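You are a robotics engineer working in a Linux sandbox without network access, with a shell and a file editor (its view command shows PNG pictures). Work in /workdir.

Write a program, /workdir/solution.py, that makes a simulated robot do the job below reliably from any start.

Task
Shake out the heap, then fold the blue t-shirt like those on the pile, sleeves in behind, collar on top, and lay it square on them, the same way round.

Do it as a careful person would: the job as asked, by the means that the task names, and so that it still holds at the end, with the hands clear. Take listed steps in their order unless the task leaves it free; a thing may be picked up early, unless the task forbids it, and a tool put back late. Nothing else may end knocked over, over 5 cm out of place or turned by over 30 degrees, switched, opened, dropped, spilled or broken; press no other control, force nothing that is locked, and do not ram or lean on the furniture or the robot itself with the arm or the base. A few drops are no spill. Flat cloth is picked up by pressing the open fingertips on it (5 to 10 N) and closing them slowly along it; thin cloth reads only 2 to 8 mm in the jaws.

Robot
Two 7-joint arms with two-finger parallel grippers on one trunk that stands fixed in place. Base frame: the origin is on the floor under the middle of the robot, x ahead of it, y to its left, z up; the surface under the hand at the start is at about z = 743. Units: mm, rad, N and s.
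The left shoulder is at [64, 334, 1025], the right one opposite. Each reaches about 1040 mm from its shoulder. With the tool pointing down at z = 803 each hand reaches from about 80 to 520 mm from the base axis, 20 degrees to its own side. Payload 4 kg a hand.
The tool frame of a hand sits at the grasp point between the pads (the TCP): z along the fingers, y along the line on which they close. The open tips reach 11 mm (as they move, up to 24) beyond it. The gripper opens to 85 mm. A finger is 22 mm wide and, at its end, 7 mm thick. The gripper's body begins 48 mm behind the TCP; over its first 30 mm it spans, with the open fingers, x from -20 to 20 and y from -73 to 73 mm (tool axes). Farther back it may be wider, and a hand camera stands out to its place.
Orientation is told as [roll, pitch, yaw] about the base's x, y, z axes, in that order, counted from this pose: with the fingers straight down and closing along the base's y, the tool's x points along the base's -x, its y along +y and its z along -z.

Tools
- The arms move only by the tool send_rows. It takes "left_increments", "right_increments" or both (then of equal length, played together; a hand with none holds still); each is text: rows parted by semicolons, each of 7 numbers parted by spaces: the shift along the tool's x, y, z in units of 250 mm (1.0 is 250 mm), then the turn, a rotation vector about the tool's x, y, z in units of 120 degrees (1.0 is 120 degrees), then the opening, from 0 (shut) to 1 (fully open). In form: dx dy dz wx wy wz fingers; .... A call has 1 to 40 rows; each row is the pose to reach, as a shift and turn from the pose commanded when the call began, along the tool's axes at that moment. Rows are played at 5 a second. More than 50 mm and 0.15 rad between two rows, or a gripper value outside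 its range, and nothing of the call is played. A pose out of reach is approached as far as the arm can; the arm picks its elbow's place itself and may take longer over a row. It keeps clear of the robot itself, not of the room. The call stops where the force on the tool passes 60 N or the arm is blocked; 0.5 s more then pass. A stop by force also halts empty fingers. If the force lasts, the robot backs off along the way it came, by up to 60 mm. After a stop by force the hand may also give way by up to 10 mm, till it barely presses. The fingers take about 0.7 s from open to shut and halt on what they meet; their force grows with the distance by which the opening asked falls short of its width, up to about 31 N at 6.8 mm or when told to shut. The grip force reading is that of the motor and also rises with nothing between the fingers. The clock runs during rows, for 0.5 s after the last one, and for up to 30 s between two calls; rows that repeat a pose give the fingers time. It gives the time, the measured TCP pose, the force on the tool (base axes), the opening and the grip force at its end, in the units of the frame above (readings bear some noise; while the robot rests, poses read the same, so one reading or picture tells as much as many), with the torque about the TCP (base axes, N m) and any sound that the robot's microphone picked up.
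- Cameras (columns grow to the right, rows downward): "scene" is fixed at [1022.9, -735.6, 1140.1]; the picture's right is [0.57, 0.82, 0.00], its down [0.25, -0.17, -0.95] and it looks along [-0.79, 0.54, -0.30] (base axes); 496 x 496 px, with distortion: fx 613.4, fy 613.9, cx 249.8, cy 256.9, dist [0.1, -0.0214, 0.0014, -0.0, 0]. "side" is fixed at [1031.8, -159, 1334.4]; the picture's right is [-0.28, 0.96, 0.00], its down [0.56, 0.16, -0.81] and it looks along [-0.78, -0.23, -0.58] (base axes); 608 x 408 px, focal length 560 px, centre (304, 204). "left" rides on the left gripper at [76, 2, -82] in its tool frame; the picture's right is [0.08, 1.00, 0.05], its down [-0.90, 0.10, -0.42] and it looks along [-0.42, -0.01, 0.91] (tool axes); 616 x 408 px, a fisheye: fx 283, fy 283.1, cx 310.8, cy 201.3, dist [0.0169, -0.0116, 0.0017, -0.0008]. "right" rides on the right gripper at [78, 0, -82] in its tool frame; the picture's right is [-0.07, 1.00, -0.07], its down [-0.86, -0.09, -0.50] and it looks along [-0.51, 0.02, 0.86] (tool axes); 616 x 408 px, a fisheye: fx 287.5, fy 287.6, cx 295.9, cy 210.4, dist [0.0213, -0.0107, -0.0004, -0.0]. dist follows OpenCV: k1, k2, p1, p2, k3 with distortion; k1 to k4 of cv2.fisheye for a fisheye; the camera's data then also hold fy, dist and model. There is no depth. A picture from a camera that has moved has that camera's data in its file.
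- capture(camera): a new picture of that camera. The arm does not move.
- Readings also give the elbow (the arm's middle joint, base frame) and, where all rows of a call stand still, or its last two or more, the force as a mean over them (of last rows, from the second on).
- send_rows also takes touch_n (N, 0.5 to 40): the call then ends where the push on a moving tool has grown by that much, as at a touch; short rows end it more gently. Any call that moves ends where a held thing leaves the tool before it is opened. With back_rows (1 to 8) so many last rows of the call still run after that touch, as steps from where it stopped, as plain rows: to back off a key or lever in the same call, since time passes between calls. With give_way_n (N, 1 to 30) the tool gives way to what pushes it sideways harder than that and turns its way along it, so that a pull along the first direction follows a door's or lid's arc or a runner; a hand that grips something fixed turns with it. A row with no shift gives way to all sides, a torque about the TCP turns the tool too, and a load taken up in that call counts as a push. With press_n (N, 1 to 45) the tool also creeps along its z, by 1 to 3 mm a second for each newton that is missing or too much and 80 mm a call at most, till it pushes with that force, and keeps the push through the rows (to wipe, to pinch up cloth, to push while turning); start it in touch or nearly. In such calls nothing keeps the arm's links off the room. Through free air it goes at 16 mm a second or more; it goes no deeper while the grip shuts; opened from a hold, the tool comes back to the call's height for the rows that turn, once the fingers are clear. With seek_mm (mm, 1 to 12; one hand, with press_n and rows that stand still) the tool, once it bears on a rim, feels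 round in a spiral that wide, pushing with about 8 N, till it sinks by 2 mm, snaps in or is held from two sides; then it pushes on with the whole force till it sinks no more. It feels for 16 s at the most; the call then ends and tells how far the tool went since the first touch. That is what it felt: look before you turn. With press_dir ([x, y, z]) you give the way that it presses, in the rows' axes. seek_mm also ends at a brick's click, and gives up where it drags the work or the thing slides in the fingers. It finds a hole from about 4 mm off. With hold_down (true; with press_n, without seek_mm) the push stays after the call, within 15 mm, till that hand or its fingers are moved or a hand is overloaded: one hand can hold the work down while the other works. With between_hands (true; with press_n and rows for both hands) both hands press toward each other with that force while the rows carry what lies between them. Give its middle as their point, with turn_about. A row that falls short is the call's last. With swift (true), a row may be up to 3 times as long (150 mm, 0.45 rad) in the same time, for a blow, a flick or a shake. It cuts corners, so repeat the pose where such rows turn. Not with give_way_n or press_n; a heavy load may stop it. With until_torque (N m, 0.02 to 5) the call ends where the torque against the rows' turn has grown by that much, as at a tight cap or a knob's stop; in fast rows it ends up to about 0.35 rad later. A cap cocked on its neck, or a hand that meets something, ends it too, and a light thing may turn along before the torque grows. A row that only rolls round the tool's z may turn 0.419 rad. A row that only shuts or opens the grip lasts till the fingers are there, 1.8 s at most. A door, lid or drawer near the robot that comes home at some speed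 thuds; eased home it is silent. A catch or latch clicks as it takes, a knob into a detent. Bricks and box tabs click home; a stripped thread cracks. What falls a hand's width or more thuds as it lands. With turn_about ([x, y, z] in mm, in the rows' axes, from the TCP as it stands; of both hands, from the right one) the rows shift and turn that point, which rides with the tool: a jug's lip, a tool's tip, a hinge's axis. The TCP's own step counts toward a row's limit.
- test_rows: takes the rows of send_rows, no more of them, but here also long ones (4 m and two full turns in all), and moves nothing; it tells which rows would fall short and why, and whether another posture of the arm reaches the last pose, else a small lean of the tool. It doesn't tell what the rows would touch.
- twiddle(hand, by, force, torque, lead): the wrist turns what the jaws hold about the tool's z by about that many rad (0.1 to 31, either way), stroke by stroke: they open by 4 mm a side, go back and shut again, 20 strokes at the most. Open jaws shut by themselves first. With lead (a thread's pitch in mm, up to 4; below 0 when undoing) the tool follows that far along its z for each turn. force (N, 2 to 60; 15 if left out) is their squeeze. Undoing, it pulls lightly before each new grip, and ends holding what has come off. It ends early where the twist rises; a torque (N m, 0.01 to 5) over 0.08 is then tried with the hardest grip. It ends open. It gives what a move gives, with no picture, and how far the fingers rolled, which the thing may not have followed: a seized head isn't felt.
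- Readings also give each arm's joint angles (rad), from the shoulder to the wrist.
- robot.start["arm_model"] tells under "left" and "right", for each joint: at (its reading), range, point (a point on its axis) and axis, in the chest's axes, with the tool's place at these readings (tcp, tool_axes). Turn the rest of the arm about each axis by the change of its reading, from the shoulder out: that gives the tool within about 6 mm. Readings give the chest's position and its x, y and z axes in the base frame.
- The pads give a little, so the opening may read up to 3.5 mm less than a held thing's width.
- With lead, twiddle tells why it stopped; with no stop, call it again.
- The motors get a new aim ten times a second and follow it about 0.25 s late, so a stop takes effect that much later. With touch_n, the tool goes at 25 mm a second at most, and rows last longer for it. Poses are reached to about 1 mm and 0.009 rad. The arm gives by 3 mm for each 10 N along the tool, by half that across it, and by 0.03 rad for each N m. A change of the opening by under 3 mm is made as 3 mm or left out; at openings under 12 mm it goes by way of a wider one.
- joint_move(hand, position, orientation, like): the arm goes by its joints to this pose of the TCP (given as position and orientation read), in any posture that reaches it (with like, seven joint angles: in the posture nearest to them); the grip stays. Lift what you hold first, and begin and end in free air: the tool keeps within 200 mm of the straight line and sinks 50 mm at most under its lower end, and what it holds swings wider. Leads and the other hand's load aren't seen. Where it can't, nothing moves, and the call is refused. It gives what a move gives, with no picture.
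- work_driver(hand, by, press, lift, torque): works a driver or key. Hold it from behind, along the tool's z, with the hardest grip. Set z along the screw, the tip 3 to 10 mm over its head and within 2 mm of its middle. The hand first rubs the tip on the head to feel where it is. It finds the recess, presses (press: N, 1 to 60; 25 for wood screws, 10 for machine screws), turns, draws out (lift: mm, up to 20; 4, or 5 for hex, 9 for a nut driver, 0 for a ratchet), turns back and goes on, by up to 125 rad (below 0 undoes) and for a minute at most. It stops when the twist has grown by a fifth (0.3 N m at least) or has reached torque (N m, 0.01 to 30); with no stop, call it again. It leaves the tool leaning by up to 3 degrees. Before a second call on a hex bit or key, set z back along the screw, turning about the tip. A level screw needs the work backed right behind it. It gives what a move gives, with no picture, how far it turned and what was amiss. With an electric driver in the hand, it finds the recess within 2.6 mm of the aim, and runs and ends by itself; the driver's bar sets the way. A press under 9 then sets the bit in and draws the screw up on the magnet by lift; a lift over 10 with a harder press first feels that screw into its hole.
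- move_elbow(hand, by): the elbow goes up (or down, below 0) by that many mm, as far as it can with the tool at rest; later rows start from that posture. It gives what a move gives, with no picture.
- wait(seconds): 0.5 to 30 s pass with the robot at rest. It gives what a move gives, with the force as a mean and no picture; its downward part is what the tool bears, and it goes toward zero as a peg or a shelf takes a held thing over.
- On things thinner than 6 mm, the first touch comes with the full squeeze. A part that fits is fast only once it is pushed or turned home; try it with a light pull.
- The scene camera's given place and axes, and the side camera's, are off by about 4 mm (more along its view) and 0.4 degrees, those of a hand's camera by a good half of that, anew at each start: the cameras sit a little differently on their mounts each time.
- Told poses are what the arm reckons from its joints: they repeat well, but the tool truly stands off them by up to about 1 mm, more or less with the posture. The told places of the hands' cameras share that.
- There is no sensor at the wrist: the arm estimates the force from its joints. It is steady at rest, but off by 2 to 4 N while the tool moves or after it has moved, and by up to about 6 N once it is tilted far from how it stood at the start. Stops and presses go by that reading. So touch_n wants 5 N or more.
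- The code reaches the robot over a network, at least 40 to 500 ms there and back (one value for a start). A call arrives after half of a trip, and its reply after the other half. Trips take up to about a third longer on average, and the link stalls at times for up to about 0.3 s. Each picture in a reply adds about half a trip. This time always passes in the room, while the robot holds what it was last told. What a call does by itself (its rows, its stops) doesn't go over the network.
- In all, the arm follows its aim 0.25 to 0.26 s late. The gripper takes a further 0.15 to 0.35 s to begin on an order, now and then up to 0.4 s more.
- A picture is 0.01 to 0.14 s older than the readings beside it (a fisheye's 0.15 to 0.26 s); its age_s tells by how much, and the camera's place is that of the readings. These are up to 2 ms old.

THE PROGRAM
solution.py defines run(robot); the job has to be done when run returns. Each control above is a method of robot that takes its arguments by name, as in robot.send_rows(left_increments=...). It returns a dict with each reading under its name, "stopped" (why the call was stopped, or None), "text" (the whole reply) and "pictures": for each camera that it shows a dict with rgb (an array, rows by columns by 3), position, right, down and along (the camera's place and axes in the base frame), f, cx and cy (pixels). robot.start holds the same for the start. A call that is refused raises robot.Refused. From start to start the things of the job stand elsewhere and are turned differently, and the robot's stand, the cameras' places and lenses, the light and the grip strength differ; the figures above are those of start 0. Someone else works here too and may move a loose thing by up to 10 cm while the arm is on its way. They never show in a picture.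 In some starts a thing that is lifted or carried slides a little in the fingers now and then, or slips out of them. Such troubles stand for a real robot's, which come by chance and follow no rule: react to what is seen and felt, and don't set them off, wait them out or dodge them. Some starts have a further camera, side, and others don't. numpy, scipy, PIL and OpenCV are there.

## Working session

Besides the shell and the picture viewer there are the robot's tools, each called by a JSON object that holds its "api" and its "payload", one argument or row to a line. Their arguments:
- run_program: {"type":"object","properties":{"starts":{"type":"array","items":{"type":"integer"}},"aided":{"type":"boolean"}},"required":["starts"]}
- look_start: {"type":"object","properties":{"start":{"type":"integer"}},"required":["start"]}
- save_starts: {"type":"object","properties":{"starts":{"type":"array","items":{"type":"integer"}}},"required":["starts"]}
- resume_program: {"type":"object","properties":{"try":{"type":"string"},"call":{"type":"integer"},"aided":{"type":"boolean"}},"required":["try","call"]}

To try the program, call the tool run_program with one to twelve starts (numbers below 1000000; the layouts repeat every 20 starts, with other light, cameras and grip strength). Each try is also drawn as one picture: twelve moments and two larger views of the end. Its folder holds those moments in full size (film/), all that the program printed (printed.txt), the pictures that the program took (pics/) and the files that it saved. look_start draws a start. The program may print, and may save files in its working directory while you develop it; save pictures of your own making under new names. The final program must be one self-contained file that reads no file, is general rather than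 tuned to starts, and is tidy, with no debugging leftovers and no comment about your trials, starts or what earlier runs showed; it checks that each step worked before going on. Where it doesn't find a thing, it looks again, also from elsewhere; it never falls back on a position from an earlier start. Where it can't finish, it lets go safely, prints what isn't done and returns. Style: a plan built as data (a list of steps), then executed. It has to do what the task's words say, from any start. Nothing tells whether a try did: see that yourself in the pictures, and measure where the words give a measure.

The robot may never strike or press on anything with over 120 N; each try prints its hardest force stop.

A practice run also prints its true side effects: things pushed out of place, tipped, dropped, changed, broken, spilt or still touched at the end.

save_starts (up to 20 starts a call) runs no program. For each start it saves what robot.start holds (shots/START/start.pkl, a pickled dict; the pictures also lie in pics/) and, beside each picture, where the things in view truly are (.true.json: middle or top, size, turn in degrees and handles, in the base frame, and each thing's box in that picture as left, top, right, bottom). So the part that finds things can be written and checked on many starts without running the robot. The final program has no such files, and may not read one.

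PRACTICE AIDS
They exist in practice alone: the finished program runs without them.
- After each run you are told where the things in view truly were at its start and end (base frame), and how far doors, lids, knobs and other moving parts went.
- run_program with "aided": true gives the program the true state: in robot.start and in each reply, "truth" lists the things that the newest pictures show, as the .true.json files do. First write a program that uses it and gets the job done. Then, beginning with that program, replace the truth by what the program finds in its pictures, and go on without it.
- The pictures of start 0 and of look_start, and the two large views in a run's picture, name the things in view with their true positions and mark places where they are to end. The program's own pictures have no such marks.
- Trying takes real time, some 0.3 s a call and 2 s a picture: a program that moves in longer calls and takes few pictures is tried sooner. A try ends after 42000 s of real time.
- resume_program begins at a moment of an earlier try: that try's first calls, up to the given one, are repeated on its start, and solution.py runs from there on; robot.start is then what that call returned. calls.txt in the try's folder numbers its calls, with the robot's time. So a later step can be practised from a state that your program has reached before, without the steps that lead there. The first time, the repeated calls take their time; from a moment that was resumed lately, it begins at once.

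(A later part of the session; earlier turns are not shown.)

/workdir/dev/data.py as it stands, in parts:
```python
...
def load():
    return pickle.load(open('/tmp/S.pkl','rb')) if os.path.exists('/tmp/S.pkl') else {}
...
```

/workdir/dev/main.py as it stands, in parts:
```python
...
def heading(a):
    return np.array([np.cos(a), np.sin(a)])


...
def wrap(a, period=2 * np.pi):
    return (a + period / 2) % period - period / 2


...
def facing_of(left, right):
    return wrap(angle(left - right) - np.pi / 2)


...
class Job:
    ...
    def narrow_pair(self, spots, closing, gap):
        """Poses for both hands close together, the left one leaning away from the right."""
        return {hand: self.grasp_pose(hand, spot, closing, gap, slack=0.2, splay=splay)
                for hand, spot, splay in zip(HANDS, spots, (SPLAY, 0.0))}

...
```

```bash
cd /workdir/dev && cat e7.py | sed -n 1,140p; echo ======; sed -n 60,140p e10.py; echo =====; cat fold.py | head -80
```

```text
def tips_at(a, h, tip, turn, lean=(0, 0), gap=0.0):
    lean = np.array(lean, float)
    while True:
        p = tip - axes(lean, turn)[:, 2] * tip_reach(gap)
        if a.reaches(h, p, lean, 716) or np.linalg.norm(lean) > 1.8:
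            return Pose(p, lean, turn, gap)
        lean = lean + heading(a.bearing(h, tip)) * 0.02


def tips_of(q):
    return q.p + axes(q.lean, q.turn)[:, 2] * tip_reach(q.gap)


def fold_over(j, e, out, line, lat, height, gap=38, inset=6, roll_in=0.6):
    a = j.arms; h = 'right'
    p = e - out * inset
    m = p - out * gap / 2
    target = m - lat * (2 * (m - line) @ lat - 6)
    j.pinch({h: j.grasp_pose(h, p, out, gap, slack=0.5)})
    q = a.pose[h]
    r = np.linalg.norm(target - m) / 2
    dturn = -2 * wrap(q.turn + np.pi / 2 - angle(lat), np.pi)
    path = []
    n = max(5, int(r / 16))
    for t in np.arange(1, n + 1) / n:
        xy = m + (target - m) * (1 - np.cos(np.pi * t)) / 2 + (p - m) * (1 - t) ** 3
        path.append(tips_at(a, h, at(xy, j.table + 0.8 * r * np.sin(np.pi * t) + t * height), q.turn + dturn * t, q.lean + lat * roll_in * t))
    a.move({h: path}, tag='fold')
    j.eyes.shot(h)
    q = a.pose[h]
    tip = tips_of(q)
    a.move({h: [tips_at(a, h, tip + at(-lat * s, z), q.turn, q.lean, 30) for s, z in ((0, 0), (20, 18), (35, 70))]}, tag='off')


def side_folds(j, A):
    for side, height in ((1, 22), (-1, 30)):
        lat = unit(A[0]) * side
        line = place(A, 0, 200) + lat * 94
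        sl = unit(place(A, side * 247, 325) - place(A, side * 138, 393))
        fold_over(j, edge_point(points(j.mask), place(A, side * 237, 308), sl, reach=90), sl, line, lat, height)
        P = points(j.survey())
        near = P[np.linalg.norm(P - place(A, side * 150, 0), axis=1) < 90]
        e = near[np.argmax(near @ (lat - unit(A[1]) * 0.3))]
        fold_over(j, e + unit(A[1]) * 18, lat, line - lat * (150 - (e - place(A, 0, 0)) @ lat) / 2, lat, 16, gap=34, inset=3)
        j.mask = j.survey()


def onto_pile(j, A):
    a = j.arms
    P = points(j.mask)
    ax = unit(A[1]); lat = across(ax)
    o = place(A, 0, 0)
    band = P[abs((P - o) @ ax - 350) < 15] @ lat
    mid = o + ax * 405
    mid = mid + lat * ((band.min() + band.max()) / 2 - mid @ lat)
    gap, inset = 46, 10
    pts = sorted((edge_point(P, mid + lat * s * 72, ax) - ax * inset for s in (1, -1)), key=lambda p: -p[1])
    qs = {h: j.grasp_pose(h, p, ax, gap, slack=0.2) for h, p in zip(HANDS, pts)}
    note('strip', band.max() - band.min(), pts, qs)
    j.pinch(qs)
    j.eyes.shot('right')
    hang = np.mean([(p - o) @ ax for p in pts]) - gap / 2
    T = [t for t in j.eyes.shot('left')['truth'] if t['name'] == 'folded blue t-shirt']
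    u = heading(j.pile_dir)
    turn = wrap(angle(u) - angle(-ax))
    top = j.table + 49
    def both(s, z, gap=0.0):
        return {h: tips_at(a, h, at(j.pile + u * s + across(u) * k * 73, top + z), qs[h].turn + turn, -across(u) * k * 0.25, gap) for h, k in zip(HANDS, (1, -1))}
    def go(way, **kw):
        a.move({h: [w[h] for w in way] for h in HANDS}, **kw)
    lift = [{h: tips_at(a, h, at(p - ax * s, j.table + z), qs[h].turn, qs[h].lean) for h, p in zip(HANDS, pts)} for s, z in ((40, 100), (180, 330), (220, hang + 90))]
    go(lift + [both(80, hang + 30)], step=30, rest=6, tag='carry')
    for c in ('scene', 'side', 'right', 'left'):
        j.eyes.shot(c)
    go([both(76, hang + 5), both(-118, hang - 187)], step=25, tag='down')
    for c in ('side', 'right'):
        j.eyes.shot(c)
    go([both(-90, hang - 192), both(hang - 318, 38)], step=25, tag='over')
    for c in ('side', 'right'):
        j.eyes.shot(c)
    go([both(hang - 318, 38, 24), both(hang - 270, 40, 24), both(hang - 270, 120, 24)], step=25, tag='off')
    j.survey(((450, -430), j.pile - (0, 150), j.pile))


def run(robot):
    j = Job(robot); a = j.arms
    j.resume()
    j.mask = j.survey()
    cost, A = fit_flat(j.mask); note('fit', cost, A.round(2).tolist())
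    lay_toward(j, shoulder_poses(j, A, 122), 385)
    j.mask = j.survey()
    cost, A = fit_flat(j.mask); note('fit', cost, A.round(2).tolist())
    side_folds(j, A)
    onto_pile(j, A)
======
        l, r = (tips_of(arms.pose[h])[:2] for h in HANDS)
        self.centre, self.width, self.facing = (l + r) / 2, np.linalg.norm(l - r), wrap(angle(l - r) - np.pi / 2)

    def at(self, centre, z, facing, pitch=0.0, gap=0.0):
        d, by = heading(facing), facing - self.facing
        return {h: tips_at(self.arms, h, at(centre + across(d) * k * self.width / 2, z), self.start[h].turn + by, turned(self.start[h].lean, by) + d * pitch, gap) for h, k in zip(HANDS, (1, -1))}

    def go(self, way, **options):
        return self.arms.move({h: [w[h] for w in way] for h in HANDS}, **options)


def lay_shoulders(j, A, neck, facing):
    j.pinch(shoulder_poses(j, A, 122))
    p = Pair(j.arms); p.width += 8
    d = heading(facing); z = j.table
    p.go([p.at(p.centre + d * 60, z + 200, p.facing), p.at(neck + d * 330, z + 470, facing), p.at(neck + d * 440, z + 440, facing)], rest=3, tag='lift')
    j.eyes.shot('side')
    p.go([p.at(neck + d * s, z + h, facing, k) for s, h, k in ((230, 190, 0), (85, 28, 0.3), (45, 12, 0.4))], tag='lay')
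    p.go([p.at(neck + d * s, z + h, facing, 0.4, 30) for s, h in ((45, 12), (25, 25), (10, 90))], tag='off')


def strip_ends(j, A, v, probe, sign, half, inset):
    P = points(j.mask)
    ax = unit(A[1]); lat = across(ax)
    o = place(A, 0, 0)
    band = P[abs((P - o) @ ax - probe) < 12] @ lat
    mid = o + ax * v
    mid = mid + lat * ((band.min() + band.max()) / 2 - mid @ lat)
    note('strip', v, band.max() - band.min())
    half = min(half, (band.max() - band.min()) / 2 - 16)
    return sorted((edge_point(P, mid + lat * s * half, ax * sign) - ax * sign * inset for s in (1, -1)), key=lambda p: -p[1])


def cross_fold(j, A):
    ax = unit(A[1]); z = j.table
    hem = strip_ends(j, A, 0, 40, -1, 72, 23)
    top = j.top = np.mean(strip_ends(j, A, 405, 375, 1, 25, 0), 0)
    qs = {h: j.grasp_pose(h, p, ax, 32, slack=0.3) for h, p in zip(HANDS, hem)}
    note(hem, top, qs)
    j.pinch(qs)
    j.eyes.shot('right')
    p = Pair(j.arms)
    m = p.centre + ax * 16
    target = top - ax * 58
    r = np.linalg.norm(target - m) / 2
    way = [p.at(m + (target - m) * (1 - np.cos(np.pi * t)) / 2 + (p.centre - m) * (1 - t) ** 3, z + 0.8 * r * np.sin(np.pi * t) + t * 38, p.facing + wrap(angle(-ax) - p.facing) * t, 0) for t in np.arange(1, 11) / 10]
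    p.go(way[:5], tag='cross'); j.eyes.shot('side'); j.eyes.shot('scene')
    p.go(way[5:], tag='cross'); j.eyes.shot('right')
    p.go([p.at(target + ax * s, z + h, angle(-ax), 0, 40) for s, h in ((0, 38), (10, 100))], tag='off')


def onto_pile(j, A):
    ax = unit(A[1]); z = j.table
    gap = 54
    pts = [j.top - ax * 29 - across(ax) * k * 70 for k in (1, -1)]
    P = points(j.mask) @ ax
    hang = np.mean(pts, 0) @ ax - gap / 2 - np.percentile(P, 1)
    tail = P.max() - np.mean(pts, 0) @ ax + gap / 2
    qs = {h: j.grasp_pose(h, p, ax, gap, slack=0.2, lift=2) for h, p in zip(HANDS, pts)}
    qs = {h: tips_at(j.arms, h, tips_of(q), q.turn, q.lean - ax * 0.08, gap) for h, q in qs.items()}
    note('packet', hang, tail, pts)
    j.pinch(qs, n=7, toward=-ax)
    j.eyes.shot('right')
    p = Pair(j.arms)
    u = heading(j.pile_dir); f = j.pile_dir; top = z + 49
    near = j.pile - u * (hang + tail) / 2
    p.go([p.at(p.centre - ax * 50, z + 90, p.facing), p.at(p.centre - ax * 130, z + hang + 100, p.facing), p.at(near + u * 10, top + hang + 45, f)], step=30, rest=5, tag='carry')
    for c in ('scene', 'side', 'right'):
        j.eyes.shot(c)
    p.go([p.at(near + u * 14, top + hang, f), p.at(near + u * hang, top + 40, f, -0.3)], step=20, tag='down')
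    for c in ('side', 'right'):
        j.eyes.shot(c)
    p.go([p.at(near + u * (hang + s), top + h, f, -0.3, 30) for s, h in ((0, 40), (60, 46), (60, 130))], step=25, tag='off')
    for k in range(2):
        j.survey((j.pile - (0, 150), j.pile))
        j.eyes.shot('side'); j.eyes.shot('scene')
        if k == 0:
            p.go([p.at(j.pile + u * s, top + h, f, 0, 0) for s, h in ((30, 120), (30, 50))], tag='to')
            p.go([p.at(j.pile + u * s, top + h, f, 0, 0) for s, h in ((40, 16), (80, 12))], step=15, tag='stroke')
            p.go([p.at(j.pile + u * s, top + h, f, 0, 0) for s, h in ((100, 40), (100, 120))], tag='off')

=====
def place(A, u, v):
    return np.array([u, v, 1.0]) @ A


def fold_over(j, p, target, close, gap=36, roll_in=0.6):
    a = j.arms; h = 'right'
    q = j.grasp_pose(h, p, close, gap, slack=0.5)
    j.pinch({h: q})
    j.eyes.shot(h)
    q = a.pose[h]
    d = unit(target - p); r = np.linalg.norm(target - p) / 2
    dturn = -2 * wrap(q.turn + np.pi / 2 - angle(d), np.pi)
    path = []
    n = max(5, int(r / 16))
    for t in np.arange(1, n + 1) / n:
        xy = p + d * r * (1 - np.cos(np.pi * t))
        z = j.table + 0.65 * r * np.sin(np.pi * t) + t * 16
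        lean = q.lean - d * roll_in * t
        turn = q.turn + dturn * t
        while True:
            pos = at(xy, z) - axes(lean, turn)[:, 2] * 24
            if a.reaches(h, pos, lean) or np.linalg.norm(lean) > 1.1: break
            lean = lean + heading(a.bearing(h, pos)) * 0.02
        path.append(Pose(pos, lean, turn, 0))
    a.move({h: path}, tag='fold')
    j.eyes.shot(h); j.eyes.shot('side')
    q = a.pose[h]._replace(gap=30)
    a.move({h: [q, q._replace(p=q.p + at(d * 30, 8)), q._replace(p=q.p + at(d * 40, 80))]}, tag='off')


def lay_away(j, qs):
    a = j.arms
    j.pinch(qs)
    d = a.pose['left'].p[:2] - a.pose['right'].p[:2]
    width = np.linalg.norm(d)
    turns = {h: a.pose[h].turn + wrap(np.pi / 2 - angle(d)) for h in HANDS}
    def both(x, z, w):
        yl = j.free - 70
        return {h: a.easy(h, [x, y, j.table + z], turn=turns[h]) for h, y in zip(HANDS, (yl, yl - w))}
    way = [both(470, 250, width), both(420, 490, width), both(290, 470, width)]
    a.move({h: [w[h] for w in way] for h in HANDS}, tag='lift2')
    j.eyes.shot('scene'); j.eyes.shot('side')
    way = [both(520, 220, width), both(730, 45, width)]
    a.move({h: [w[h] for w in way] for h in HANDS}, tag='lay2')
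    j.let_go(HANDS)


def side_folds(j, A):
    for side in (1, -1):
        lat = unit(A[0]) * side
        sl = unit(place(A, side * 247, 325) - place(A, side * 138, 393))
        P = points(j.mask)
        c = place(A, side * 236, 305)
        near = P[(abs((P - c) @ across(sl)) < 10) & (np.linalg.norm(P - c, axis=1) < 90)]
        e = near[np.argmax(near @ sl)]
        p = e - sl * 6
        u = (p - place(A, 0, 300)) @ lat
        fold_over(j, p, p - lat * 2 * (u - 92), sl, gap=40)
        P = points(j.survey())
        c = place(A, side * 150, 0)
        near = P[np.linalg.norm(P - c, axis=1) < 70]
        e = near[np.argmax(near @ (lat - unit(A[1])))]
        p = e + unit(A[1]) * 18 - lat * 4
        fold_over(j, p, place(A, side * 40, 18), lat)
        j.mask = j.survey()


def edge_point(P, c, out, band=8, reach=70):
    near = P[(abs((P - c) @ across(out)) < band) & (np.linalg.norm(P - c, axis=1) < reach)]
    return c + out * (np.sort((near - c) @ out)[-4:].mean() + 1)


def shoulder_poses(j, A, u, gap=36, inset=6):
    P = points(j.mask)
    ax = unit(A[1])
    pts = [edge_point(P, place(A, s * u, 400), ax) - ax * inset for s in (1, -1)]
    pts.sort(key=lambda p: -p[1])
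    return {h: j.grasp_pose(h, p, ax, gap, slack=0.4) for h, p in zip(HANDS, pts)}
```

```bash
cd /workdir && cat dev/t4.py; cat dev/mk.sh; cat dev/dbg.py; cat dev/x8.py; sed -n '/STEP fold in the first/,$p' runs/038_start151/log.txt | cut -c1-220 | head -90
```

```text
import sys,pickle; sys.path.insert(0,'/workdir/dev')
import base
from base import *
from mont import mont
X0,Y0=base.MAP_X,base.MAP_Y
import os
def fine(f,r=int(os.environ.get("R",270))):
    cams,table=pickle.load(open(f,'rb'))[:2]
    t=[t for t in cams[-1]['truth'] if t['name']=='blue t-shirt'][0]
    C=np.array(t['corners'])[:,:2]; cx,cy=(C.min(0)+C.max(0))/2
    base.MAP_X,base.MAP_Y=np.meshgrid(np.arange(cx+r,cx-r,-1.),np.arange(cy+r,cy-r,-1.),indexing='ij')
    fl=[flatten(c,table+6) for c in cams]
    k=np.argmax([s*st for _,s,st in fl],0)
    im=np.choose(k[...,None],[f[0] for f in fl])
    im=np.clip(im*(150/np.percentile(im[...,1],60)),0,255).astype('u1')[...,::-1].copy()
    for nm,c in zip('HhsSN',t['own_corners']+[t['neck']]):
        q=(int(cy+r-c[1]),int(cx+r-c[0])); cv2.circle(im,q,2,(0,0,255),-1); cv2.putText(im,nm,q,0,0.7,(0,0,255),2)
    cv2.putText(im,f[5:-4].replace('start',''),(3,16),0,0.6,(0,0,200),1)
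    return im
if __name__=='__main__':
    w=int(sys.argv[2]); mont([fine(f) for f in sys.argv[3:]],'/workdir/dev/o.png',int(sys.argv[1]),w,w)
cd /workdir
if [ "$1" = final ]; then grep -v '# DEV$' dev/main.py | cat -s > /tmp/s.py; grep -v '# DEV$' dev/main.py > solution.py; else cat dev/main.py $1 > solution.py; fi
python3 -m py_compile solution.py
_pp=Job.pair_poses
def pp(self,*g):
    try: return _pp(self,*g)
    except Setback as e:
        note('no pair',g[0][0],g[1][0],e); raise
Job.pair_poses=pp
def run(robot):
    job=Job(robot); job.table,job.seat=740.49,785.66; job.table_edge=Frame((354,-500),0.08)
    track=Frame(np.mean([job.arms.pose[h].tips[:2] for h in HANDS],axis=0)+heading(FACING)*8,FACING)
    job.pile=job.view_pile(np.array([544.5,-30.]),786)
    job.expected=track.place(0,200); note('m',job.survey().fit().misfit)
    job.stroke(track.place(0, 70), track.place(0, -55))
    for step in PLAN[2:5]:
        note('STEP',step.what)
        try: step.action(job,*step.arguments)
        except Setback as e: print(e); break
STEP fold in the first sleeve
side -1 [161.  163.4 164.5 163.9 163.1 161.5 205.9 214.5 191.4 166.4]
sleeve 316 120.11
  493 R2590 r[387, -426, 772] e1 F0.5 w29.6 J-0.2,0.4,0.3 
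  495 R2618 r[387, -426, 737] e7 F14.9 w3.9 J-0.1,0.3,0.3 
  498 R2660 r[462, -589, 756] e1 F0.1 w3.6 J-0.5,1.4,1.1 
  500 R2678 r[470, -607, 818] e0 F-0.7 w40.8 J-0.5,1.6,1.1 
  503 R2684 l[464, 294, 1039] e5 F0.1 w85.3 J0.4,1.3,0.1 r[520, -526, 1069] e0 F-0.1 w85.3 J-0.3,1.0,-0.1 
  505 R2686 l[464, 294, 1039] e5 F-1.1 w85.3 J0.4,1.3,0.1 r[401, -593, 1069] e1 F1.3 w85.3 J-0.1,1.0,0.0 
  507 R2688 l[464, 294, 1039] e5 F-1.6 w85.3 J0.4,1.3,0.1 r[708, -579, 1069] e1 F1.3 w85.3 J-0.3,1.3,-0.1 
 truth map 15 [[662, -350, 751], [805, -597, 741], [530, -691, 740], [461, -575, 757], [370, -646, 741]] 0.70 772.00
dragged -0.26
side -1 [138.6 125.5 104.2  95.3  94.3  94.7  91.2  88.6  89.4  87.9]
corner 65.81 -0.07 5
  510 R2691 r[651, -365, 772] e1 F0.7 w34.3 J-0.4,1.0,0.3 
  513 R2717 r[651, -365, 737] e5 F7.4 w2.3 J-0.4,0.9,0.3 
  516 R2752 r[727, -466, 755] e2 F-0.2 w2.3 J-0.5,1.5,0.7 
  518 R2763 r[735, -485, 820] e2 F1.9 w40.3 J-0.5,1.8,0.8 
  522 R2765 l[464, 294, 1039] e4 F-0.9 w85.3 J0.4,1.3,0.1 r[541, -555, 1069] e2 F-0.3 w85.3 J-0.3,1.1,-0.1 
  524 R2767 l[464, 294, 1039] e5 F1.0 w85.3 J0.4,1.3,0.1 r[412, -608, 1069] e3 F-0.2 w85.3 J-0.2,1.0,0.0 
  527 R2770 l[464, 294, 1039] e5 F0.4 w85.3 J0.4,1.3,0.1 r[710, -587, 1069] e2 F-0.7 w85.3 J-0.3,1.3,-0.1 
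 truth map 16 [[749, -464, 756], [807, -603, 741], [530, -691, 740], [466, -573, 757], [370, -644, 741]] 0.67 772.00
dragged -1.81
side -1 [72.3 77.8 81.5 82.6 87.  89.  90.1 90.1 92.8 92.5]
STEP fold in the second sleeve
side 1 [159.9 158.1 152.6 151.8 151.7 150.5 180.  175.2 163.5 150.9]
sleeve 316 84.86
  530 R2774 r[532, -730, 772] e3 F-0.8 w29.9 J-0.4,1.1,1.2 
  533 R2807 r[532, -730, 737] e6 F10.1 w4.7 J-0.4,1.0,1.1 
  536 R2851 r[480, -628, 764] e0 F-0.5 w4.4 J0.5,0.0,-0.1 
  538 R2871 r[471, -609, 826] e0 F0.0 w40.3 J0.3,0.3,-0.0 
  540 R2875 l[464, 294, 1039] e5 F-1.1 w85.3 J0.4,1.3,0.1 r[541, -564, 1069] e1 F0.3 w85.3 J0.0,1.0,0.0 
  542 R2878 l[464, 294, 1039] e4 F0.1 w85.3 J0.4,1.3,0.1 r[412, -610, 1069] e1 F-0.6 w85.3 J0.1,1.0,0.0 
  544 R2880 l[464, 294, 1039] e5 F1.5 w85.3 J0.4,1.3,0.1 r[643, -445, 1069] e2 F-0.2 w85.3 J-0.1,1.1,-0.0 
 truth map 17 [[747, -466, 756], [779, -623, 741], [512, -648, 756], [468, -575, 757], [373, -648, 741]] 0.53 776.00
dragged 0.18
side 1 [165.5 158.7 144.3 125.4 106.5  83.1  75.4  82.5  87.7  87.6]
corner 94.62 -0.93 5
  547 R2883 r[760, -626, 772] e1 F1.6 w34.1 J-0.2,1.3,0.6 
  550 R2906 r[760, -626, 737] e4 F4.3 w2.3 J-0.2,1.2,0.6 
  553 R2936 r[731, -473, 755] e1 F0.0 w2.3 J0.3,0.4,0.2 
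  556 R2951 r[722, -455, 816] e1 F-0.5 w40.3 J0.2,0.5,0.2 
  558 R2952 l[464, 294, 1039] e5 F-0.6 w85.3 J0.4,1.3,0.1 r[540, -542, 1069] e2 F0.8 w85.3 J0.2,1.0,0.1 
  560 R2955 l[464, 294, 1039] e4 F1.0 w85.3 J0.4,1.3,0.1 r[379, -567, 1069] e2 F-0.3 w85.3 J0.3,1.0,-0.0 
 truth map 18 [[748, -458, 755], [749, -478, 754], [514, -646, 757], [468, -575, 757], [373, -648, 741]] 0.48 776.00
dragged -1.54
side 1 [77.4 78.3 78.8 79.1 80.7 80.6 79.6 84.9 89.3 90. ]
STEP fold the hem up to the collar
  565 R2959 l[716, -416, 805] e3 F1.1 w31.7 J-0.1,0.1,0.5 r[763, -522, 807] e1 F-0.1 w31.7 J0.3,1.5,-0.8 
  elbows -0.14 0.26 None
  568 R2963 l[716, -416, 770] e2 F-0.2 w31.7 J-0.2,0.1,0.6 r[763, -522, 772] e1 F0.8 w31.7 J0.3,1.4,-0.8 
  571 R2997 l[716, -416, 735] e8 F4.2 w2.1 J-0.2,0.0,0.6 r[763, -522, 737] e6 F7.8 w3.9 J0.3,1.3,-0.8 
  576 R3069 l[386, -574, 777] e1 F-2.5 w2.1 J0.3,0.4,-0.3 r[436, -679, 777] e2 F0.6 w3.9 J0.2,0.8,-0.2 
  578 R3091 l[373, -580, 839] e2 F-0.8 w35.9 J0.3,0.5,-0.3 r[423, -685, 839] e1 F0.0 w35.9 J0.2,0.9,-0.2 
STEP see that it is folded like the others
  584 R3095 l[464, 294, 1039] e2 F-0.5 w85.3 J0.5,1.3,0.1 r[430, -574, 1069] e2 F1.4 w82.7 J0.1,1.0,0.0 
 truth map 19 [[398, -631, 783], [389, -663, 752], [514, -647, 756], [466, -578, 756], [377, -650, 741]] 0.24 794.00
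packet [ 462.9 -597.1] 3.06 170.43 214.74 0.93
  T hem [[1, -73, -5], [-22, -96, -36], [-68, 21, -32], [15, 11, -32], [-5, -100, -47], [35, -17, 280]] 5.64
STEP lay it on the pile, collar on top
  587 R3098 l[464, 294, 1039] e2 F-0.8 w85.3 J0.5,1.3,0.1 r[531, -161, 1069] e3 F1.1 w82.7 J-0.4,1.0,-0.1 
  589 R3100 l[464, 294, 1039] e2 F-0.1 w85.3 J0.5,1.3,0.1 r[528, -309, 1069] e1 F0.2 w82.7 J-0.3,1.0,-0.0 
pile [ 568.6 -147.1] -6.34 177.56 215.94 785.48 [  2.3 -20.7]
  594 R3105 l[521, -505, 805] e1 F-1.2 w48.4 J0.2,0.5,0.1 r[569, -611, 807] e1 F-0.7 w48.4 J0.1,1.0,-0.5 
  elbows 0.20 0.11 None
  598 R3114 l[521, -505, 770] e1 F-2.6 w48.4 J0.2,0.4,0.2 r[569, -611, 772] e1 F-0.2 w48.4 J0.1,0.9,-0.5 
  600 R3162 l[500, -517, 735] e13 F7.5 w7.3 J0.2,0.4,0.1 r[547, -623, 737] e11 F14.6 w6.8 J0.1,0.9,-0.5 
  608 R3307 l[724, -115, 955] e1 F1.5 w6.8 J-0.3,1.2,1.3 r[709, -231, 955] e1 F-0.2 w6.5 J0.1,1.6,-1.7 
  T above [[75, 123, -22], [-42, 139, -8], [-75, 138, 102], [37, 144, 65], [-21, 164, -28], [-67, 148, 167]] 189.64
  612 R3381 l[500, -86, 804] e1 F3.0 w6.8 J-0.4,0.6,1.5 r[485, -201, 804] e2 F1.7 w6.8 J0.1,0.7,-1.8 
  T laid [[92, 92, -2], [-34, 85, 11], [-74, -15, 11], [40, 17, 14], [-19, 105, 4], [-63, -77, 16]] 39.64
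  614 R3416 l[500, -86, 804] e2 F-1.3 w29.6 J-0.4,0.6,1.5 r[485, -201, 804] e1 F-0.6 w29.6 J0.1,0.7,-1.8 
  616 R3444 l[458, -80, 908] e2 F-0.8 w29.6 J-0.4,0.8,1.4 r[442, -196, 908] e0 F-0.1 w29.6 J0.2,1.0,-1.9 
STEP see that it lies square and flat
  621 R3446 l[464, 294, 1039] e3 F1.4 w84.8 J0.2,1.3,0.1 r[531, -161, 1069] e1 F0.2 w85.3 J-0.2,1.0,-0.0 
  622 R3448 l[464, 294, 1039] e4 F0.9 w84.8 J0.2,1.3,0.1 r[529, -309, 1069] e1 F-0.5 w85.3 J-0.1,1.0,0.0 
pile [ 567.4 -137.4] -5.50 184.31 211.62 825.19 [-3.9 -9.6]
 truth top 20 [[671, -65, 785], [649, -191, 800], [546, -219, 801], [587, -108, 803], [669, -174, 792]] 0.27 823.00
motif [  5.5 -11.9] [ 9.5 -2.3] 0.84 13.32
  625 R3451 l[464, 294, 1039] e3 F0.8 w84.8 J0.2,1.3,0.1 r[666, -73, 1069] e1 F0.7 w85.3 J-0.2,1.2,-0.1 
  628 R3454 l[464, 294, 1039] e4 F0.4 w84.8 J0.2,1.3,0.1 r[396, -247, 1069] e1 F1.0 w85.3 J-0.1,1.0,0.1 
overhang [22.3  4.8  1.9  6. ]
 truth rim 21 [[671, -65, 785], [649, -191, 800], [546, -219, 801], [587, -108, 803], [669, -174, 792]] 0.27 823.00
SETBACK the shirt sticks out over the pile
  630 R3456 l[490, 354, 1139] e4 F0.5 w44.7 J0.2,1.7,0.2 
  631 R3457 l[464, 294, 1039] e4 F1.8 w85.3 J0.2,1.3,0.1 
  633 R3458 r[396, -247, 1169] e1 F-0.5 w45.2 J-0.1,1.4,0.1 
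  636 R3460 r[409, -785, 1039] e1 F0.0 w85.3 J0.6,1.6,0.2 
```

```bash
cd /workdir && cat > dev/fl.py <<'E'
import glob,re,sys,numpy as np
for f in sorted(sum((glob.glob(f'/workdir/runs/{p}*/log.txt') for p in sys.argv[1:]),[])):
    L=open(f).read().split('\n'); out=''
    for i,l in enumerate(L):
        if l.startswith('STEP fold the hem'):
            w=[re.findall(r' w([\d.]+)',x) for x in L[i+1:i+7]]
            w=[x for x in w if len(x)==2 and float(x[0])<15]
            out+='\n'+f.split('/')[3].replace('_start',':')+' hem '+str(w[:1])
        elif l.startswith('STEP lay it'):
            w=[re.findall(r' w([\d.]+)',x) for x in L[i+1:i+11]]
            w=[x for x in w if len(x)==2 and float(x[0])<15]
            out+=' st '+str(w[:1])
        elif l.startswith('  T '):
            a=eval(l[l.index('['):l.rindex(']')+1])
            out+=f' {l.split()[1]} {a[0]}{a[1]} N{a[4][0]}'
    print(out.replace("'",""),end='')
print()
E
python3 dev/fl.py 035 036 038
```

```text
035:100 hem [[3.3, 7.2]] hem [51, -107, -38][-54, -74, -13] N1 st [[8.4, 8.4]] above [64, 127, -17][-60, 122, -9] N6 laid [74, 101, 9][-86, 81, 16] N8
035:102 hem [[4.4, 2.3]] hem [-4, -93, -40][-61, -80, -32] N-5 st [[7.2, 7.5]] above [46, 128, -7][-37, 132, 7] N12 laid [61, 84, 26][-40, 65, 21] N10
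035:103 hem [[2.9, 7.2]] hem [13, -81, -41][-6, -86, -39] N18 st [[7.2, 7.2]] above [55, 132, 2][-23, 142, -1] N10 laid [69, 76, 9][-22, 79, 8] N20
035:107 hem [[4.9, 6.8]] hem [28, -104, -30][3, -91, -38] N3 st [[7.2, 6.8]] above [69, 122, -12][-6, 132, 4] N8 laid [92, 75, 3][-8, 80, 9] N17
035:113 hem [[4.3, 5.2]] hem [9, -100, -40][-10, -96, -41] N1 st [[7.5, 7.2]] above [63, 136, -18][-17, 143, -13] N8 laid [67, 102, 9][-21, 100, 13] N4
035:114 hem [[6.7, 6.3]] hem [50, -100, -28][-49, -94, -25] N-14 st [[8.5, 8.9]] above [59, 135, -13][-67, 134, -8] N-11 laid [74, 97, 8][-85, 84, 4] N-8
035:115 hem [[4.2, 4.6]] hem [3, -109, -45][-14, -112, -44] N0 st [[8.0, 7.6]] above [62, 122, -21][-50, 122, -30] N11 laid [63, 104, 11][-50, 116, 11] N16
035:119 hem [[6.8, 6.8]] hem [49, -113, -42][-15, -93, -39] N-9 st [[7.2, 7.2]] above [103, 137, -26][-44, 136, -12] N-9 laid [123, 104, -28][-50, 98, 9] N0
036:106 hem [[4.3, 6.5]] hem [-14, -92, -32][-27, -106, -37] N6 st [[8.6, 7.9]] above [37, 135, -12][-33, 144, -19] N15 laid [36, 89, 17][-48, 91, 14] N4
036:111 hem [[6.0, 6.5]] hem [43, -108, -37][2, -92, -41] N-2 st [[7.5, 7.5]] above [96, 121, -4][-16, 145, -2] N3 laid [113, 87, -3][-20, 82, 16] N-4
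036:121 hem [[6.7, 5.5]] hem [4, -93, -43][-10, -84, -44] N4 st [[6.7, 8.4]] above [43, 124, -13][-19, 136, 9] N0 laid [50, 92, 6][-19, 65, 16] N3
036:124 hem [[3.6, 4.0]] hem [-2, -79, -43][-15, -79, -31] N-1 st [[6.8, 7.6]] above [49, 131, -2][-14, 136, 7] N-1 laid [57, 82, 6][-12, 74, 8] N1
036:125 hem [[3.3, 4.8]] hem [29, -94, -39][-1, -77, -39] N1 st [[7.5, 8.4]] above [48, 132, -4][-43, 134, 4] N-1 laid [53, 85, 10][-40, 74, 12] N2
036:128 hem [[2.9, 4.1]] hem [5, -85, -42][-53, -40, -36] N1 st [[7.2, 8.1]] above [44, 134, -12][-4, 147, 11] N10 laid [54, 96, 11][1, 70, 16] N15
036:128 hem [[6.7, 6.7]] hem [43, -83, -23][6, -68, -32] N0 st [[6.4, 7.2]] above [72, 137, 6][-20, 142, 12] N-6 laid [77, 74, 4][-31, 60, 14] N-13
036:129 hem [[4.4, 4.4]] hem [1, -83, -37][-9, -61, -28] N5 st [[7.6, 8.8]] above [24, 127, -5][-21, 133, 12] N0 laid [38, 80, 5][-13, 57, 2] N14
036:129 hem [[4.4, 4.4]] hem [0, -83, -38][-12, -82, -42] N8
036:129 hem [[4.8, 6.7]] hem [32, -99, -31][16, -83, -43] N0 st [[8.0, 7.6]] above [67, 122, -8][-11, 133, 3] N8 laid [76, 86, 3][-10, 75, 12] N14
036:130 hem [[6.1, 5.7]] hem [-8, -88, -37][-17, -92, -36] N4 st [[7.6, 7.6]] above [67, 136, -12][-57, 138, -12] N14 laid [72, 93, 12][-75, 88, 14] N12
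036:130 hem [[2.7, 5.7]] hem [24, -97, -42][-10, -91, -41] N6 st [[7.1, 7.6]] above [57, 128, -9][-20, 138, 2] N0 laid [66, 86, 9][-18, 73, 13] N1
036:132 hem [[2.8, 5.2]] hem [54, -85, -28][-39, -111, -20] N11 st [[7.6, 6.8]] above [85, 126, 4][-51, 131, -21] N-7 laid [103, 73, 11][-56, 86, 12] N-7
036:132 hem [[2.8, 6.0]] hem [34, -77, -33][0, -91, -45] N16 st [[8.0, 6.8]] above [49, 109, 5][-46, 120, -10] N11 laid [58, 74, 10][-47, 70, 12] N19
036:136 hem [[1.4, 5.8]] hem [-6, -69, -36][-33, -81, -37] N-8 st [[7.6, 7.6]] above [22, 140, 8][-68, 140, 3] N-7 laid [31, 69, 17][-89, 66, 11] N0
036:137 hem [[6.5, 2.9]] hem [28, -114, -37][-35, -87, -36] N-7 st [[6.8, 8.4]] above [54, 132, -21][-80, 125, -4] N0 laid [62, 103, 17][-92, 73, 12] N0
036:137 hem [[4.0, 4.0]] hem [22, -91, -23][-43, -77, -14] N-13 st [[6.5, 6.8]] above [51, 132, -3][-41, 122, 2] N-23 laid [64, 81, 9][-29, 84, 8] N-17
036:138 hem [[2.8, 4.5]] hem [9, -96, -40][-15, -77, -40] N0 st [[5.9, 6.6]] above [47, 136, -9][-27, 139, 6] N0 laid [57, 87, 10][-32, 73, 18] N4
038:140 hem [[4.1, 5.2]] hem [10, -96, -40][2, -82, -42] N-1 st [[7.1, 8.0]] above [51, 138, -9][-16, 136, 1] N0 laid [60, 84, 10][-11, 79, 19] N6
038:142 hem [[6.9, 3.2]] hem [17, -98, -40][-28, -94, -41] N-12 st [[8.1, 8.5]] above [24, 140, -6][-43, 137, 5] N-28 laid [26, 87, 9][-48, 76, 15] N-26
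038:143 hem [[4.8, 4.4]] hem [-23, -74, -31][3, -81, -42] N2 st [[7.0, 8.1]] above [49, 137, 5][-12, 142, 4] N0 laid [53, 66, 8][-18, 75, 20] N7
038:147 hem [[0.0, 5.1]]
038:148 hem [[3.9, 3.9]] hem [13, -81, -37][4, -81, -42] N-14 st [[7.3, 7.6]] above [19, 123, 6][-29, 140, 2] N-29 laid [29, 68, 8][-32, 74, 11] N-27
038:151 hem [[2.1, 3.9]] hem [1, -73, -5][-22, -96, -36] N-5 st [[7.3, 6.8]] above [75, 123, -22][-42, 139, -8] N-21 laid [92, 92, -2][-34, 85, 11] N-19
038:153 hem [[6.5, 6.1]] hem [9, -90, -40][-12, -91, -41] N-1 st [[7.6, 13.0]] above [88, 133, -9][-25, 131, -1] N-4 laid [98, 88, 0][-24, 76, 21] N3
038:153 hem [[7.2, 6.5]] hem [-1, -86, -40][-22, -90, -40] N-10 st [[7.9, 8.6]] above [70, 143, -11][-37, 134, -5] N-16 laid [75, 91, 5][-38, 85, 12] N-22
038:154 hem [[0.0, 4.8]]
038:155 hem [[4.0, 3.1]] hem [-5, -90, -37][-23, -83, -40] N-16 st [[5.5, 7.9]] above [86, 136, -6][-19, 139, 8] N-17 laid [104, 81, 7][-22, 71, 16] N-24
038:156 hem [[0.0, 2.1]]
038:159 hem [[4.9, 4.9]] hem [-5, -100, -41][-29, -98, -40] N-7 st [[8.9, 8.4]] above [-2, 141, -5][-45, 136, -3] N-9 laid [4, 79, 23][-46, 86, 16] N-9
```

```bash
cd /workdir && cat dev/fake.py | head -60; cat > dev/fl2.py <<'E'
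import glob,re,sys,pickle,numpy as np
sys.path.insert(0,'/workdir/dev')
import main as m
class R: start=pickle.load(open('/workdir/shots/0/start.pkl','rb'))
j=m.Job(R); j.clear_of_pile=lambda p:True
print(j.arms.shoulder)
rows=[]
for f in sorted(sum((glob.glob(f'/workdir/runs/{p}*/log.txt') for p in sys.argv[1:]),[])):
    L=open(f).read().split('\n')
    for i,l in enumerate(L):
        if l.startswith('STEP lay it'):
            P=[re.findall(r'[lr](\[[^\]]*\])',x) for x in L[i+1:i+9]]
            P=[[np.array(eval(q),float) for q in p] for p in P if len(p)==2]
            P=[p for p in P if p[0][2]<790][0]
            fc=m.facing_of(P[0][:2],P[1][:2]); j.table=P[0][2]-31
            q=j.narrow_pair([p[:2] for p in P],m.heading(fc),48.)
            lean=np.linalg.norm(q['left'].lean); tl=m.wrap(q['left'].turn-fc+np.pi/2,np.pi); tr=m.wrap(q['right'].turn-fc+np.pi/2,np.pi)
        if l.startswith('  T above'):
            a=eval(l[l.index('['):l.rindex(']')+1]); c=a[5][0]+63
            rows.append((lean,tl,tr,a[0][0]-c,a[1][0]-c,a[4][0]-c,a[0][1]-a[1][1]))
            print(f.split('/')[3],*[f'{v:.2f}' for v in rows[-1]])
print(np.corrcoef(np.array(rows).T).round(2)[:3].tolist())
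E
python3 dev/fl2.py 035 036 038
```

```text
"""Kinematic stand-in with drawn pictures and a scripted cloth: catches crashes and unreachable poses."""
import pickle, json, numpy as np, sys, os, importlib.util, inspect, cv2
from scipy.spatial.transform import Rotation as Rot
sp=importlib.util.spec_from_file_location('sol','/workdir/solution.py'); m=importlib.util.module_from_spec(sp); sp.loader.exec_module(m)
D=np.diag([-1.,1,-1])
class Fake:
    class Refused(Exception): pass
    def __init__(s,n=0):
        s.start=pickle.load(open(f'/workdir/shots/{n}/start.pkl','rb')); s.n=n
        T={t['name']:t for t in json.load(open(f'/workdir/shots/{n}/pics/000_left.true.json'))['things'][::-1]}
        s.cur=dict(s.start); s.table=T['pile board']['foot_top_z'][0]
        s.pile=m.Frame(T['pile board']['centre'][:2],np.radians(T['pile board']['yaw']+90))
        s.edge=[(290,0),(277,0),(320,.05),(345,.11),(280,0),(320,.02),(260,-.08),(370,.11),(240,-.1),(300,.04),(255,-.09),(295,-.05),(360,.11),(250,-.12),(335,.03),(365,.12),(385,.13),(350,.11),(310,.05),(310,0)][n]
        s.poly=np.array([(-80,-90),(90,-70),(70,90),(-70,70)])+s.pile.origin+(0,-330); s.motif=None; s.top=49; s.kv=-5
        c=s.start['pictures']['right']; p,R=s.tool('right'); s.mount={k:R.T@(np.array(c[k])-(p if k=='position' else 0)) for k in('position','right','down','along')}
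        v,u=np.indices(c['rgb'].shape[:2]); x,y=(u-c['cx'])/c['f'],(v-c['cy'])/c['fy']; r=np.hypot(x,y)+1e-9; th=r
        for _ in range(5): th=r/np.polyval([*c['dist'][::-1],1],th**2)
        s.rays=np.dstack([x/r*np.sin(th),y/r*np.sin(th),np.cos(th)])
    def tool(s,h): return np.array(s.cur[h+'_position']),Rot.from_euler('xyz',s.cur[h+'_orientation']).as_matrix()@D
    def move_elbow(s,**kw): return s.cur
    def test_rows(s,**kw): return {'text':'every row is in reach'}
    def send_rows(s,swift=False,touch_n=None,**kw):
        s.cur=dict(s.cur); s.cur['stopped']=None; lens=set()
        for h in ('left','right'):
            t=kw.get(h+'_increments')
            if not t: continue
            rows=np.array([[float(v) for v in r.split()] for r in t.split(';')]); assert len(rows)<=40; lens.add(len(rows)); assert 0<=rows[:,6].min() and rows[:,6].max()<=1
            p,R=p0,R0=s.tool(h)
            for r in rows:
                q=p0+R0@r[:3]*250; Q=R0@Rot.from_rotvec(r[3:6]*np.radians(120)).as_matrix()
                k=3 if swift else 1
                assert np.linalg.norm(q-p)<=50*k and Rot.from_matrix(R.T@Q).magnitude()<=0.15*k,(h,np.linalg.norm(q-p),Rot.from_matrix(R.T@Q).magnitude())
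                p,R=q,Q
                floor=s.table+24+(49 if np.linalg.norm(p[:2]-s.pile.origin)<80 else 0)
                if touch_n and (p[2]<floor or p[2]>1000 and np.linalg.norm(p-p0)>25):
                    s.cur['stopped']='the force on the tool changed by as much as was asked'; p[2]=max(p[2],floor); break
            s.cur[h+'_position']=list(p); s.cur[h+'_orientation']=list(Rot.from_matrix(R@D).as_euler('xyz')); s.cur[h+'_gripper_width']=round(max(4,r[6]*85),1)
        assert len(lens)==1
        s.cur['clock']+=len(rows)*.2+.7
        return s.cur
    def capture(s,camera):
        if camera!='right': return s.cur
        c=dict(s.start['pictures']['right']); p,R=s.tool('right')
        for k,v in s.mount.items(): c[k]=R@v+(p if k=='position' else 0)
        d=s.rays@np.array([c['right'],c['down'],c['along']]); e=c['position']
        on=lambda z: e[:2]+d[...,:2]*((z-e[2])/np.minimum(d[...,2],-1e-3))[...,None]
        im=np.zeros(d.shape,'u1')+np.array((150,145,130),'u1'); P=on(s.table); im[P[...,0]<s.edge[0]+(-500-P[...,1])*s.edge[1]]=220
        def rect(f,z,w,l,col,v0=0): u,v=f.local(on(s.table+z)); im[(abs(u)<w/2)&(abs(v-v0)<l/2)]=col
        rect(s.pile,8,230,280,(170,120,80))
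        if s.poly is not None:
            g=cv2.fillPoly(np.zeros(m.MAP_X.shape,'u1'),[np.column_stack(m.to_cell(s.poly)[::-1])],1); im[g[m.to_cell(on(s.table+6))]>0]=(50,100,170)
            if s.motif is not None: rect(m.Frame(s.motif,0),6,50,50,(240,120,40))
        rect(s.pile,s.top,178,212,(50,100,170)); rect(s.pile,s.top,50,50,(240,120,40),s.kv); rect(s.pile,s.top,6,40,(200,200,220),s.kv-70)
        return dict(s.cur,pictures={'right':dict(c,rgb=im)})
def play(n):
    f=Fake(n); real=m.Job.survey; rel=m.Arms.release; last={}
    def release(a,*w,**k):
        last.update({h:a.pose[h].tips[:2] for h in m.HANDS})
        S=inspect.stack(); fr=S[2] if S[1].function=='let_go' else S[1]
        if fr.function=='stack': f.poly=None; f.top=70; f.kv=-5
{'left': array([  63.9,  333.9, 1024.9]), 'right': array([  59.3, -335.2, 1024.9])}
035_start100 0.55 -0.05 0.00 64.00 -60.00 6.00 5.00
035_start102 0.55 -0.00 0.00 46.00 -37.00 12.00 -4.00
035_start103 0.55 0.20 0.00 55.00 -23.00 10.00 -10.00
035_start107 0.55 0.12 0.00 69.00 -6.00 8.00 -10.00
035_start113 0.67 -0.07 0.00 63.00 -17.00 8.00 -7.00
035_start114 0.55 -0.02 0.00 59.00 -67.00 -11.00 1.00
035_start115 0.55 0.20 0.00 62.00 -50.00 11.00 0.00
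035_start119 0.55 -0.08 0.00 103.00 -44.00 -9.00 1.00
036_start106 0.67 0.03 0.00 41.00 -29.00 19.00 -9.00
036_start111 0.87 -0.02 -0.00 100.00 -12.00 7.00 -24.00
036_start121 0.67 0.05 0.00 47.00 -15.00 4.00 -12.00
036_start124 0.59 0.05 0.00 53.00 -10.00 3.00 -5.00
036_start125 0.55 0.05 0.00 52.00 -39.00 3.00 -2.00
036_start128 0.63 0.05 -0.00 48.00 0.00 14.00 -13.00
036_start128 0.71 -0.02 -0.00 76.00 -16.00 -2.00 -5.00
036_start129 0.55 0.02 0.00 28.00 -17.00 4.00 -6.00
036_start129 0.55 0.07 0.00 71.00 -7.00 12.00 -11.00
036_start130 0.67 0.05 -0.00 71.00 -53.00 18.00 -2.00
036_start130 0.59 0.05 0.00 61.00 -16.00 4.00 -10.00
036_start132 0.55 0.18 0.00 89.00 -47.00 -3.00 -5.00
036_start132 0.55 0.15 0.00 53.00 -42.00 15.00 -11.00
036_start136 0.55 0.10 0.00 26.00 -64.00 -3.00 0.00
036_start137 0.55 -0.05 0.00 58.00 -76.00 4.00 7.00
036_start137 0.55 -0.02 0.00 55.00 -37.00 -19.00 10.00
036_start138 0.55 0.00 0.00 51.00 -23.00 4.00 -3.00
038_start140 0.55 0.07 0.00 55.00 -12.00 4.00 2.00
038_start142 0.55 0.03 0.00 28.00 -39.00 -24.00 3.00
038_start143 0.55 0.13 0.00 53.00 -8.00 4.00 -5.00
038_start148 0.55 -0.07 0.00 23.00 -25.00 -25.00 -17.00
038_start151 0.83 0.05 -0.00 79.00 -38.00 -17.00 -16.00
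038_start153 0.71 0.05 -0.00 92.00 -21.00 0.00 2.00
038_start153 0.63 -0.03 -0.00 74.00 -33.00 -12.00 9.00
038_start155 0.55 0.12 0.00 90.00 -15.00 -13.00 -3.00
038_start159 0.55 0.00 0.00 2.00 -41.00 -5.00 5.00
[[1.0, -0.21, -0.67, 0.42, 0.23, 0.06, -0.48], [-0.21, 1.0, 0.16, 0.05, 0.14, 0.32, -0.18], [-0.67, 0.16, 1.0, -0.45, 0.04, 0.0, 0.1]]
```

```bash
cd /workdir && for d in runs/038* runs/036* runs/035*; do echo -n "$d "; grep -B8 -m1 "STEP fold in the first" $d/log.txt | grep -E "^  [0-9]+ R" | tail -1 | cut -c1-14 | tr '\n' ' '; grep -m2 "^sleeve 316" $d/log.txt | tr '\n' ' '; echo; done; tail -5 runs/038_start149/calls.txt | cut -c1-200
```

```text
runs/038_start140   501 R2695 l[ sleeve 316 142.38 sleeve 316 116.62 
runs/038_start142   329 R1665 l[ sleeve 316 148.51 sleeve 316 114.28 
runs/038_start143   398 R2384 l[ sleeve 316 144.76 sleeve 316 122.05 
runs/038_start147   462 R2728 l[ sleeve 316 106.73 sleeve 316 106.01 
runs/038_start148   450 R2639 l[ sleeve 316 87.19 sleeve 316 146.73 
runs/038_start149   337 R1696 l[ sleeve 316 148.54 sleeve 316 143.69 
runs/038_start151   489 R2587 l[ sleeve 316 120.11 sleeve 316 84.86 
runs/038_start153   322 R1823 l[ sleeve 316 117.38 sleeve 316 144.76 
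runs/038_start154   421 R2127 l[ sleeve 316 151.01 sleeve 316 161.49 
runs/038_start155   621 R3512 l[ sleeve 316 135.18 sleeve 316 85.27 
runs/038_start156   524 R2903 l[ sleeve 316 149.22 sleeve 316 146.35 
runs/038_start159   343 R2028 l[ sleeve 316 125.35 sleeve 316 166.76 
runs/036_start106   396 R3207 l[ sleeve 316 97.50 sleeve 316 142.93 
runs/036_start111   924 R5617 l[ sleeve 316 157.28 sleeve 316 85.52 
runs/036_start121   343 R2668 l[ sleeve 316 92.92 sleeve 316 127.10 
runs/036_start124   557 R4110 l[ sleeve 316 104.48 sleeve 316 150.42 
runs/036_start125   670 R4884 l[ sleeve 316 107.51 sleeve 316 103.87 
runs/036_start128   360 R2687 l[ sleeve 316 112.45 sleeve 316 95.78 
runs/036_start129   350 R2783 l[ sleeve 316 97.53 sleeve 316 123.35 
runs/036_start130   326 R2433 l[ sleeve 316 118.55 sleeve 316 128.17 
runs/036_start132   351 R2990 l[ sleeve 316 137.00 sleeve 316 159.68 
runs/036_start136   632 R4209 l[ sleeve 316 151.71 sleeve 316 134.02 
runs/036_start137   330 R2493 l[ sleeve 316 116.26 sleeve 316 125.35 
runs/036_start138   305 R2497 l[ sleeve 316 118.96 sleeve 316 98.97 
runs/035_start100   319 R1877 l[ sleeve 316 94.49 sleeve 316 129.94 
runs/035_start102   322 R1963 l[ sleeve 316 91.52 sleeve 316 134.07 
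runs/035_start103   229 R1576 l[ sleeve 316 103.44 sleeve 316 103.05 
runs/035_start105 
runs/035_start106 
runs/035_start107   205 R1390 l[ sleeve 316 107.33 sleeve 316 128.91 
runs/035_start110 
runs/035_start111 
runs/035_start113   282 R1975 l[ sleeve 316 96.97 sleeve 316 152.64 
runs/035_start114   317 R1931 l[ sleeve 316 103.41 sleeve 316 155.95 
runs/035_start115   276 R1903 l[ sleeve 316 115.84 sleeve 316 104.19 
runs/035_start119   614 R3467 l[ sleeve 316 131.51 sleeve 316 141.47 
641 1162.2 s capture
642 1163.9 s send_rows
643 1165.2 s send_rows
644 1166.7 s send_rows
645 1169.9 s send_rows
```

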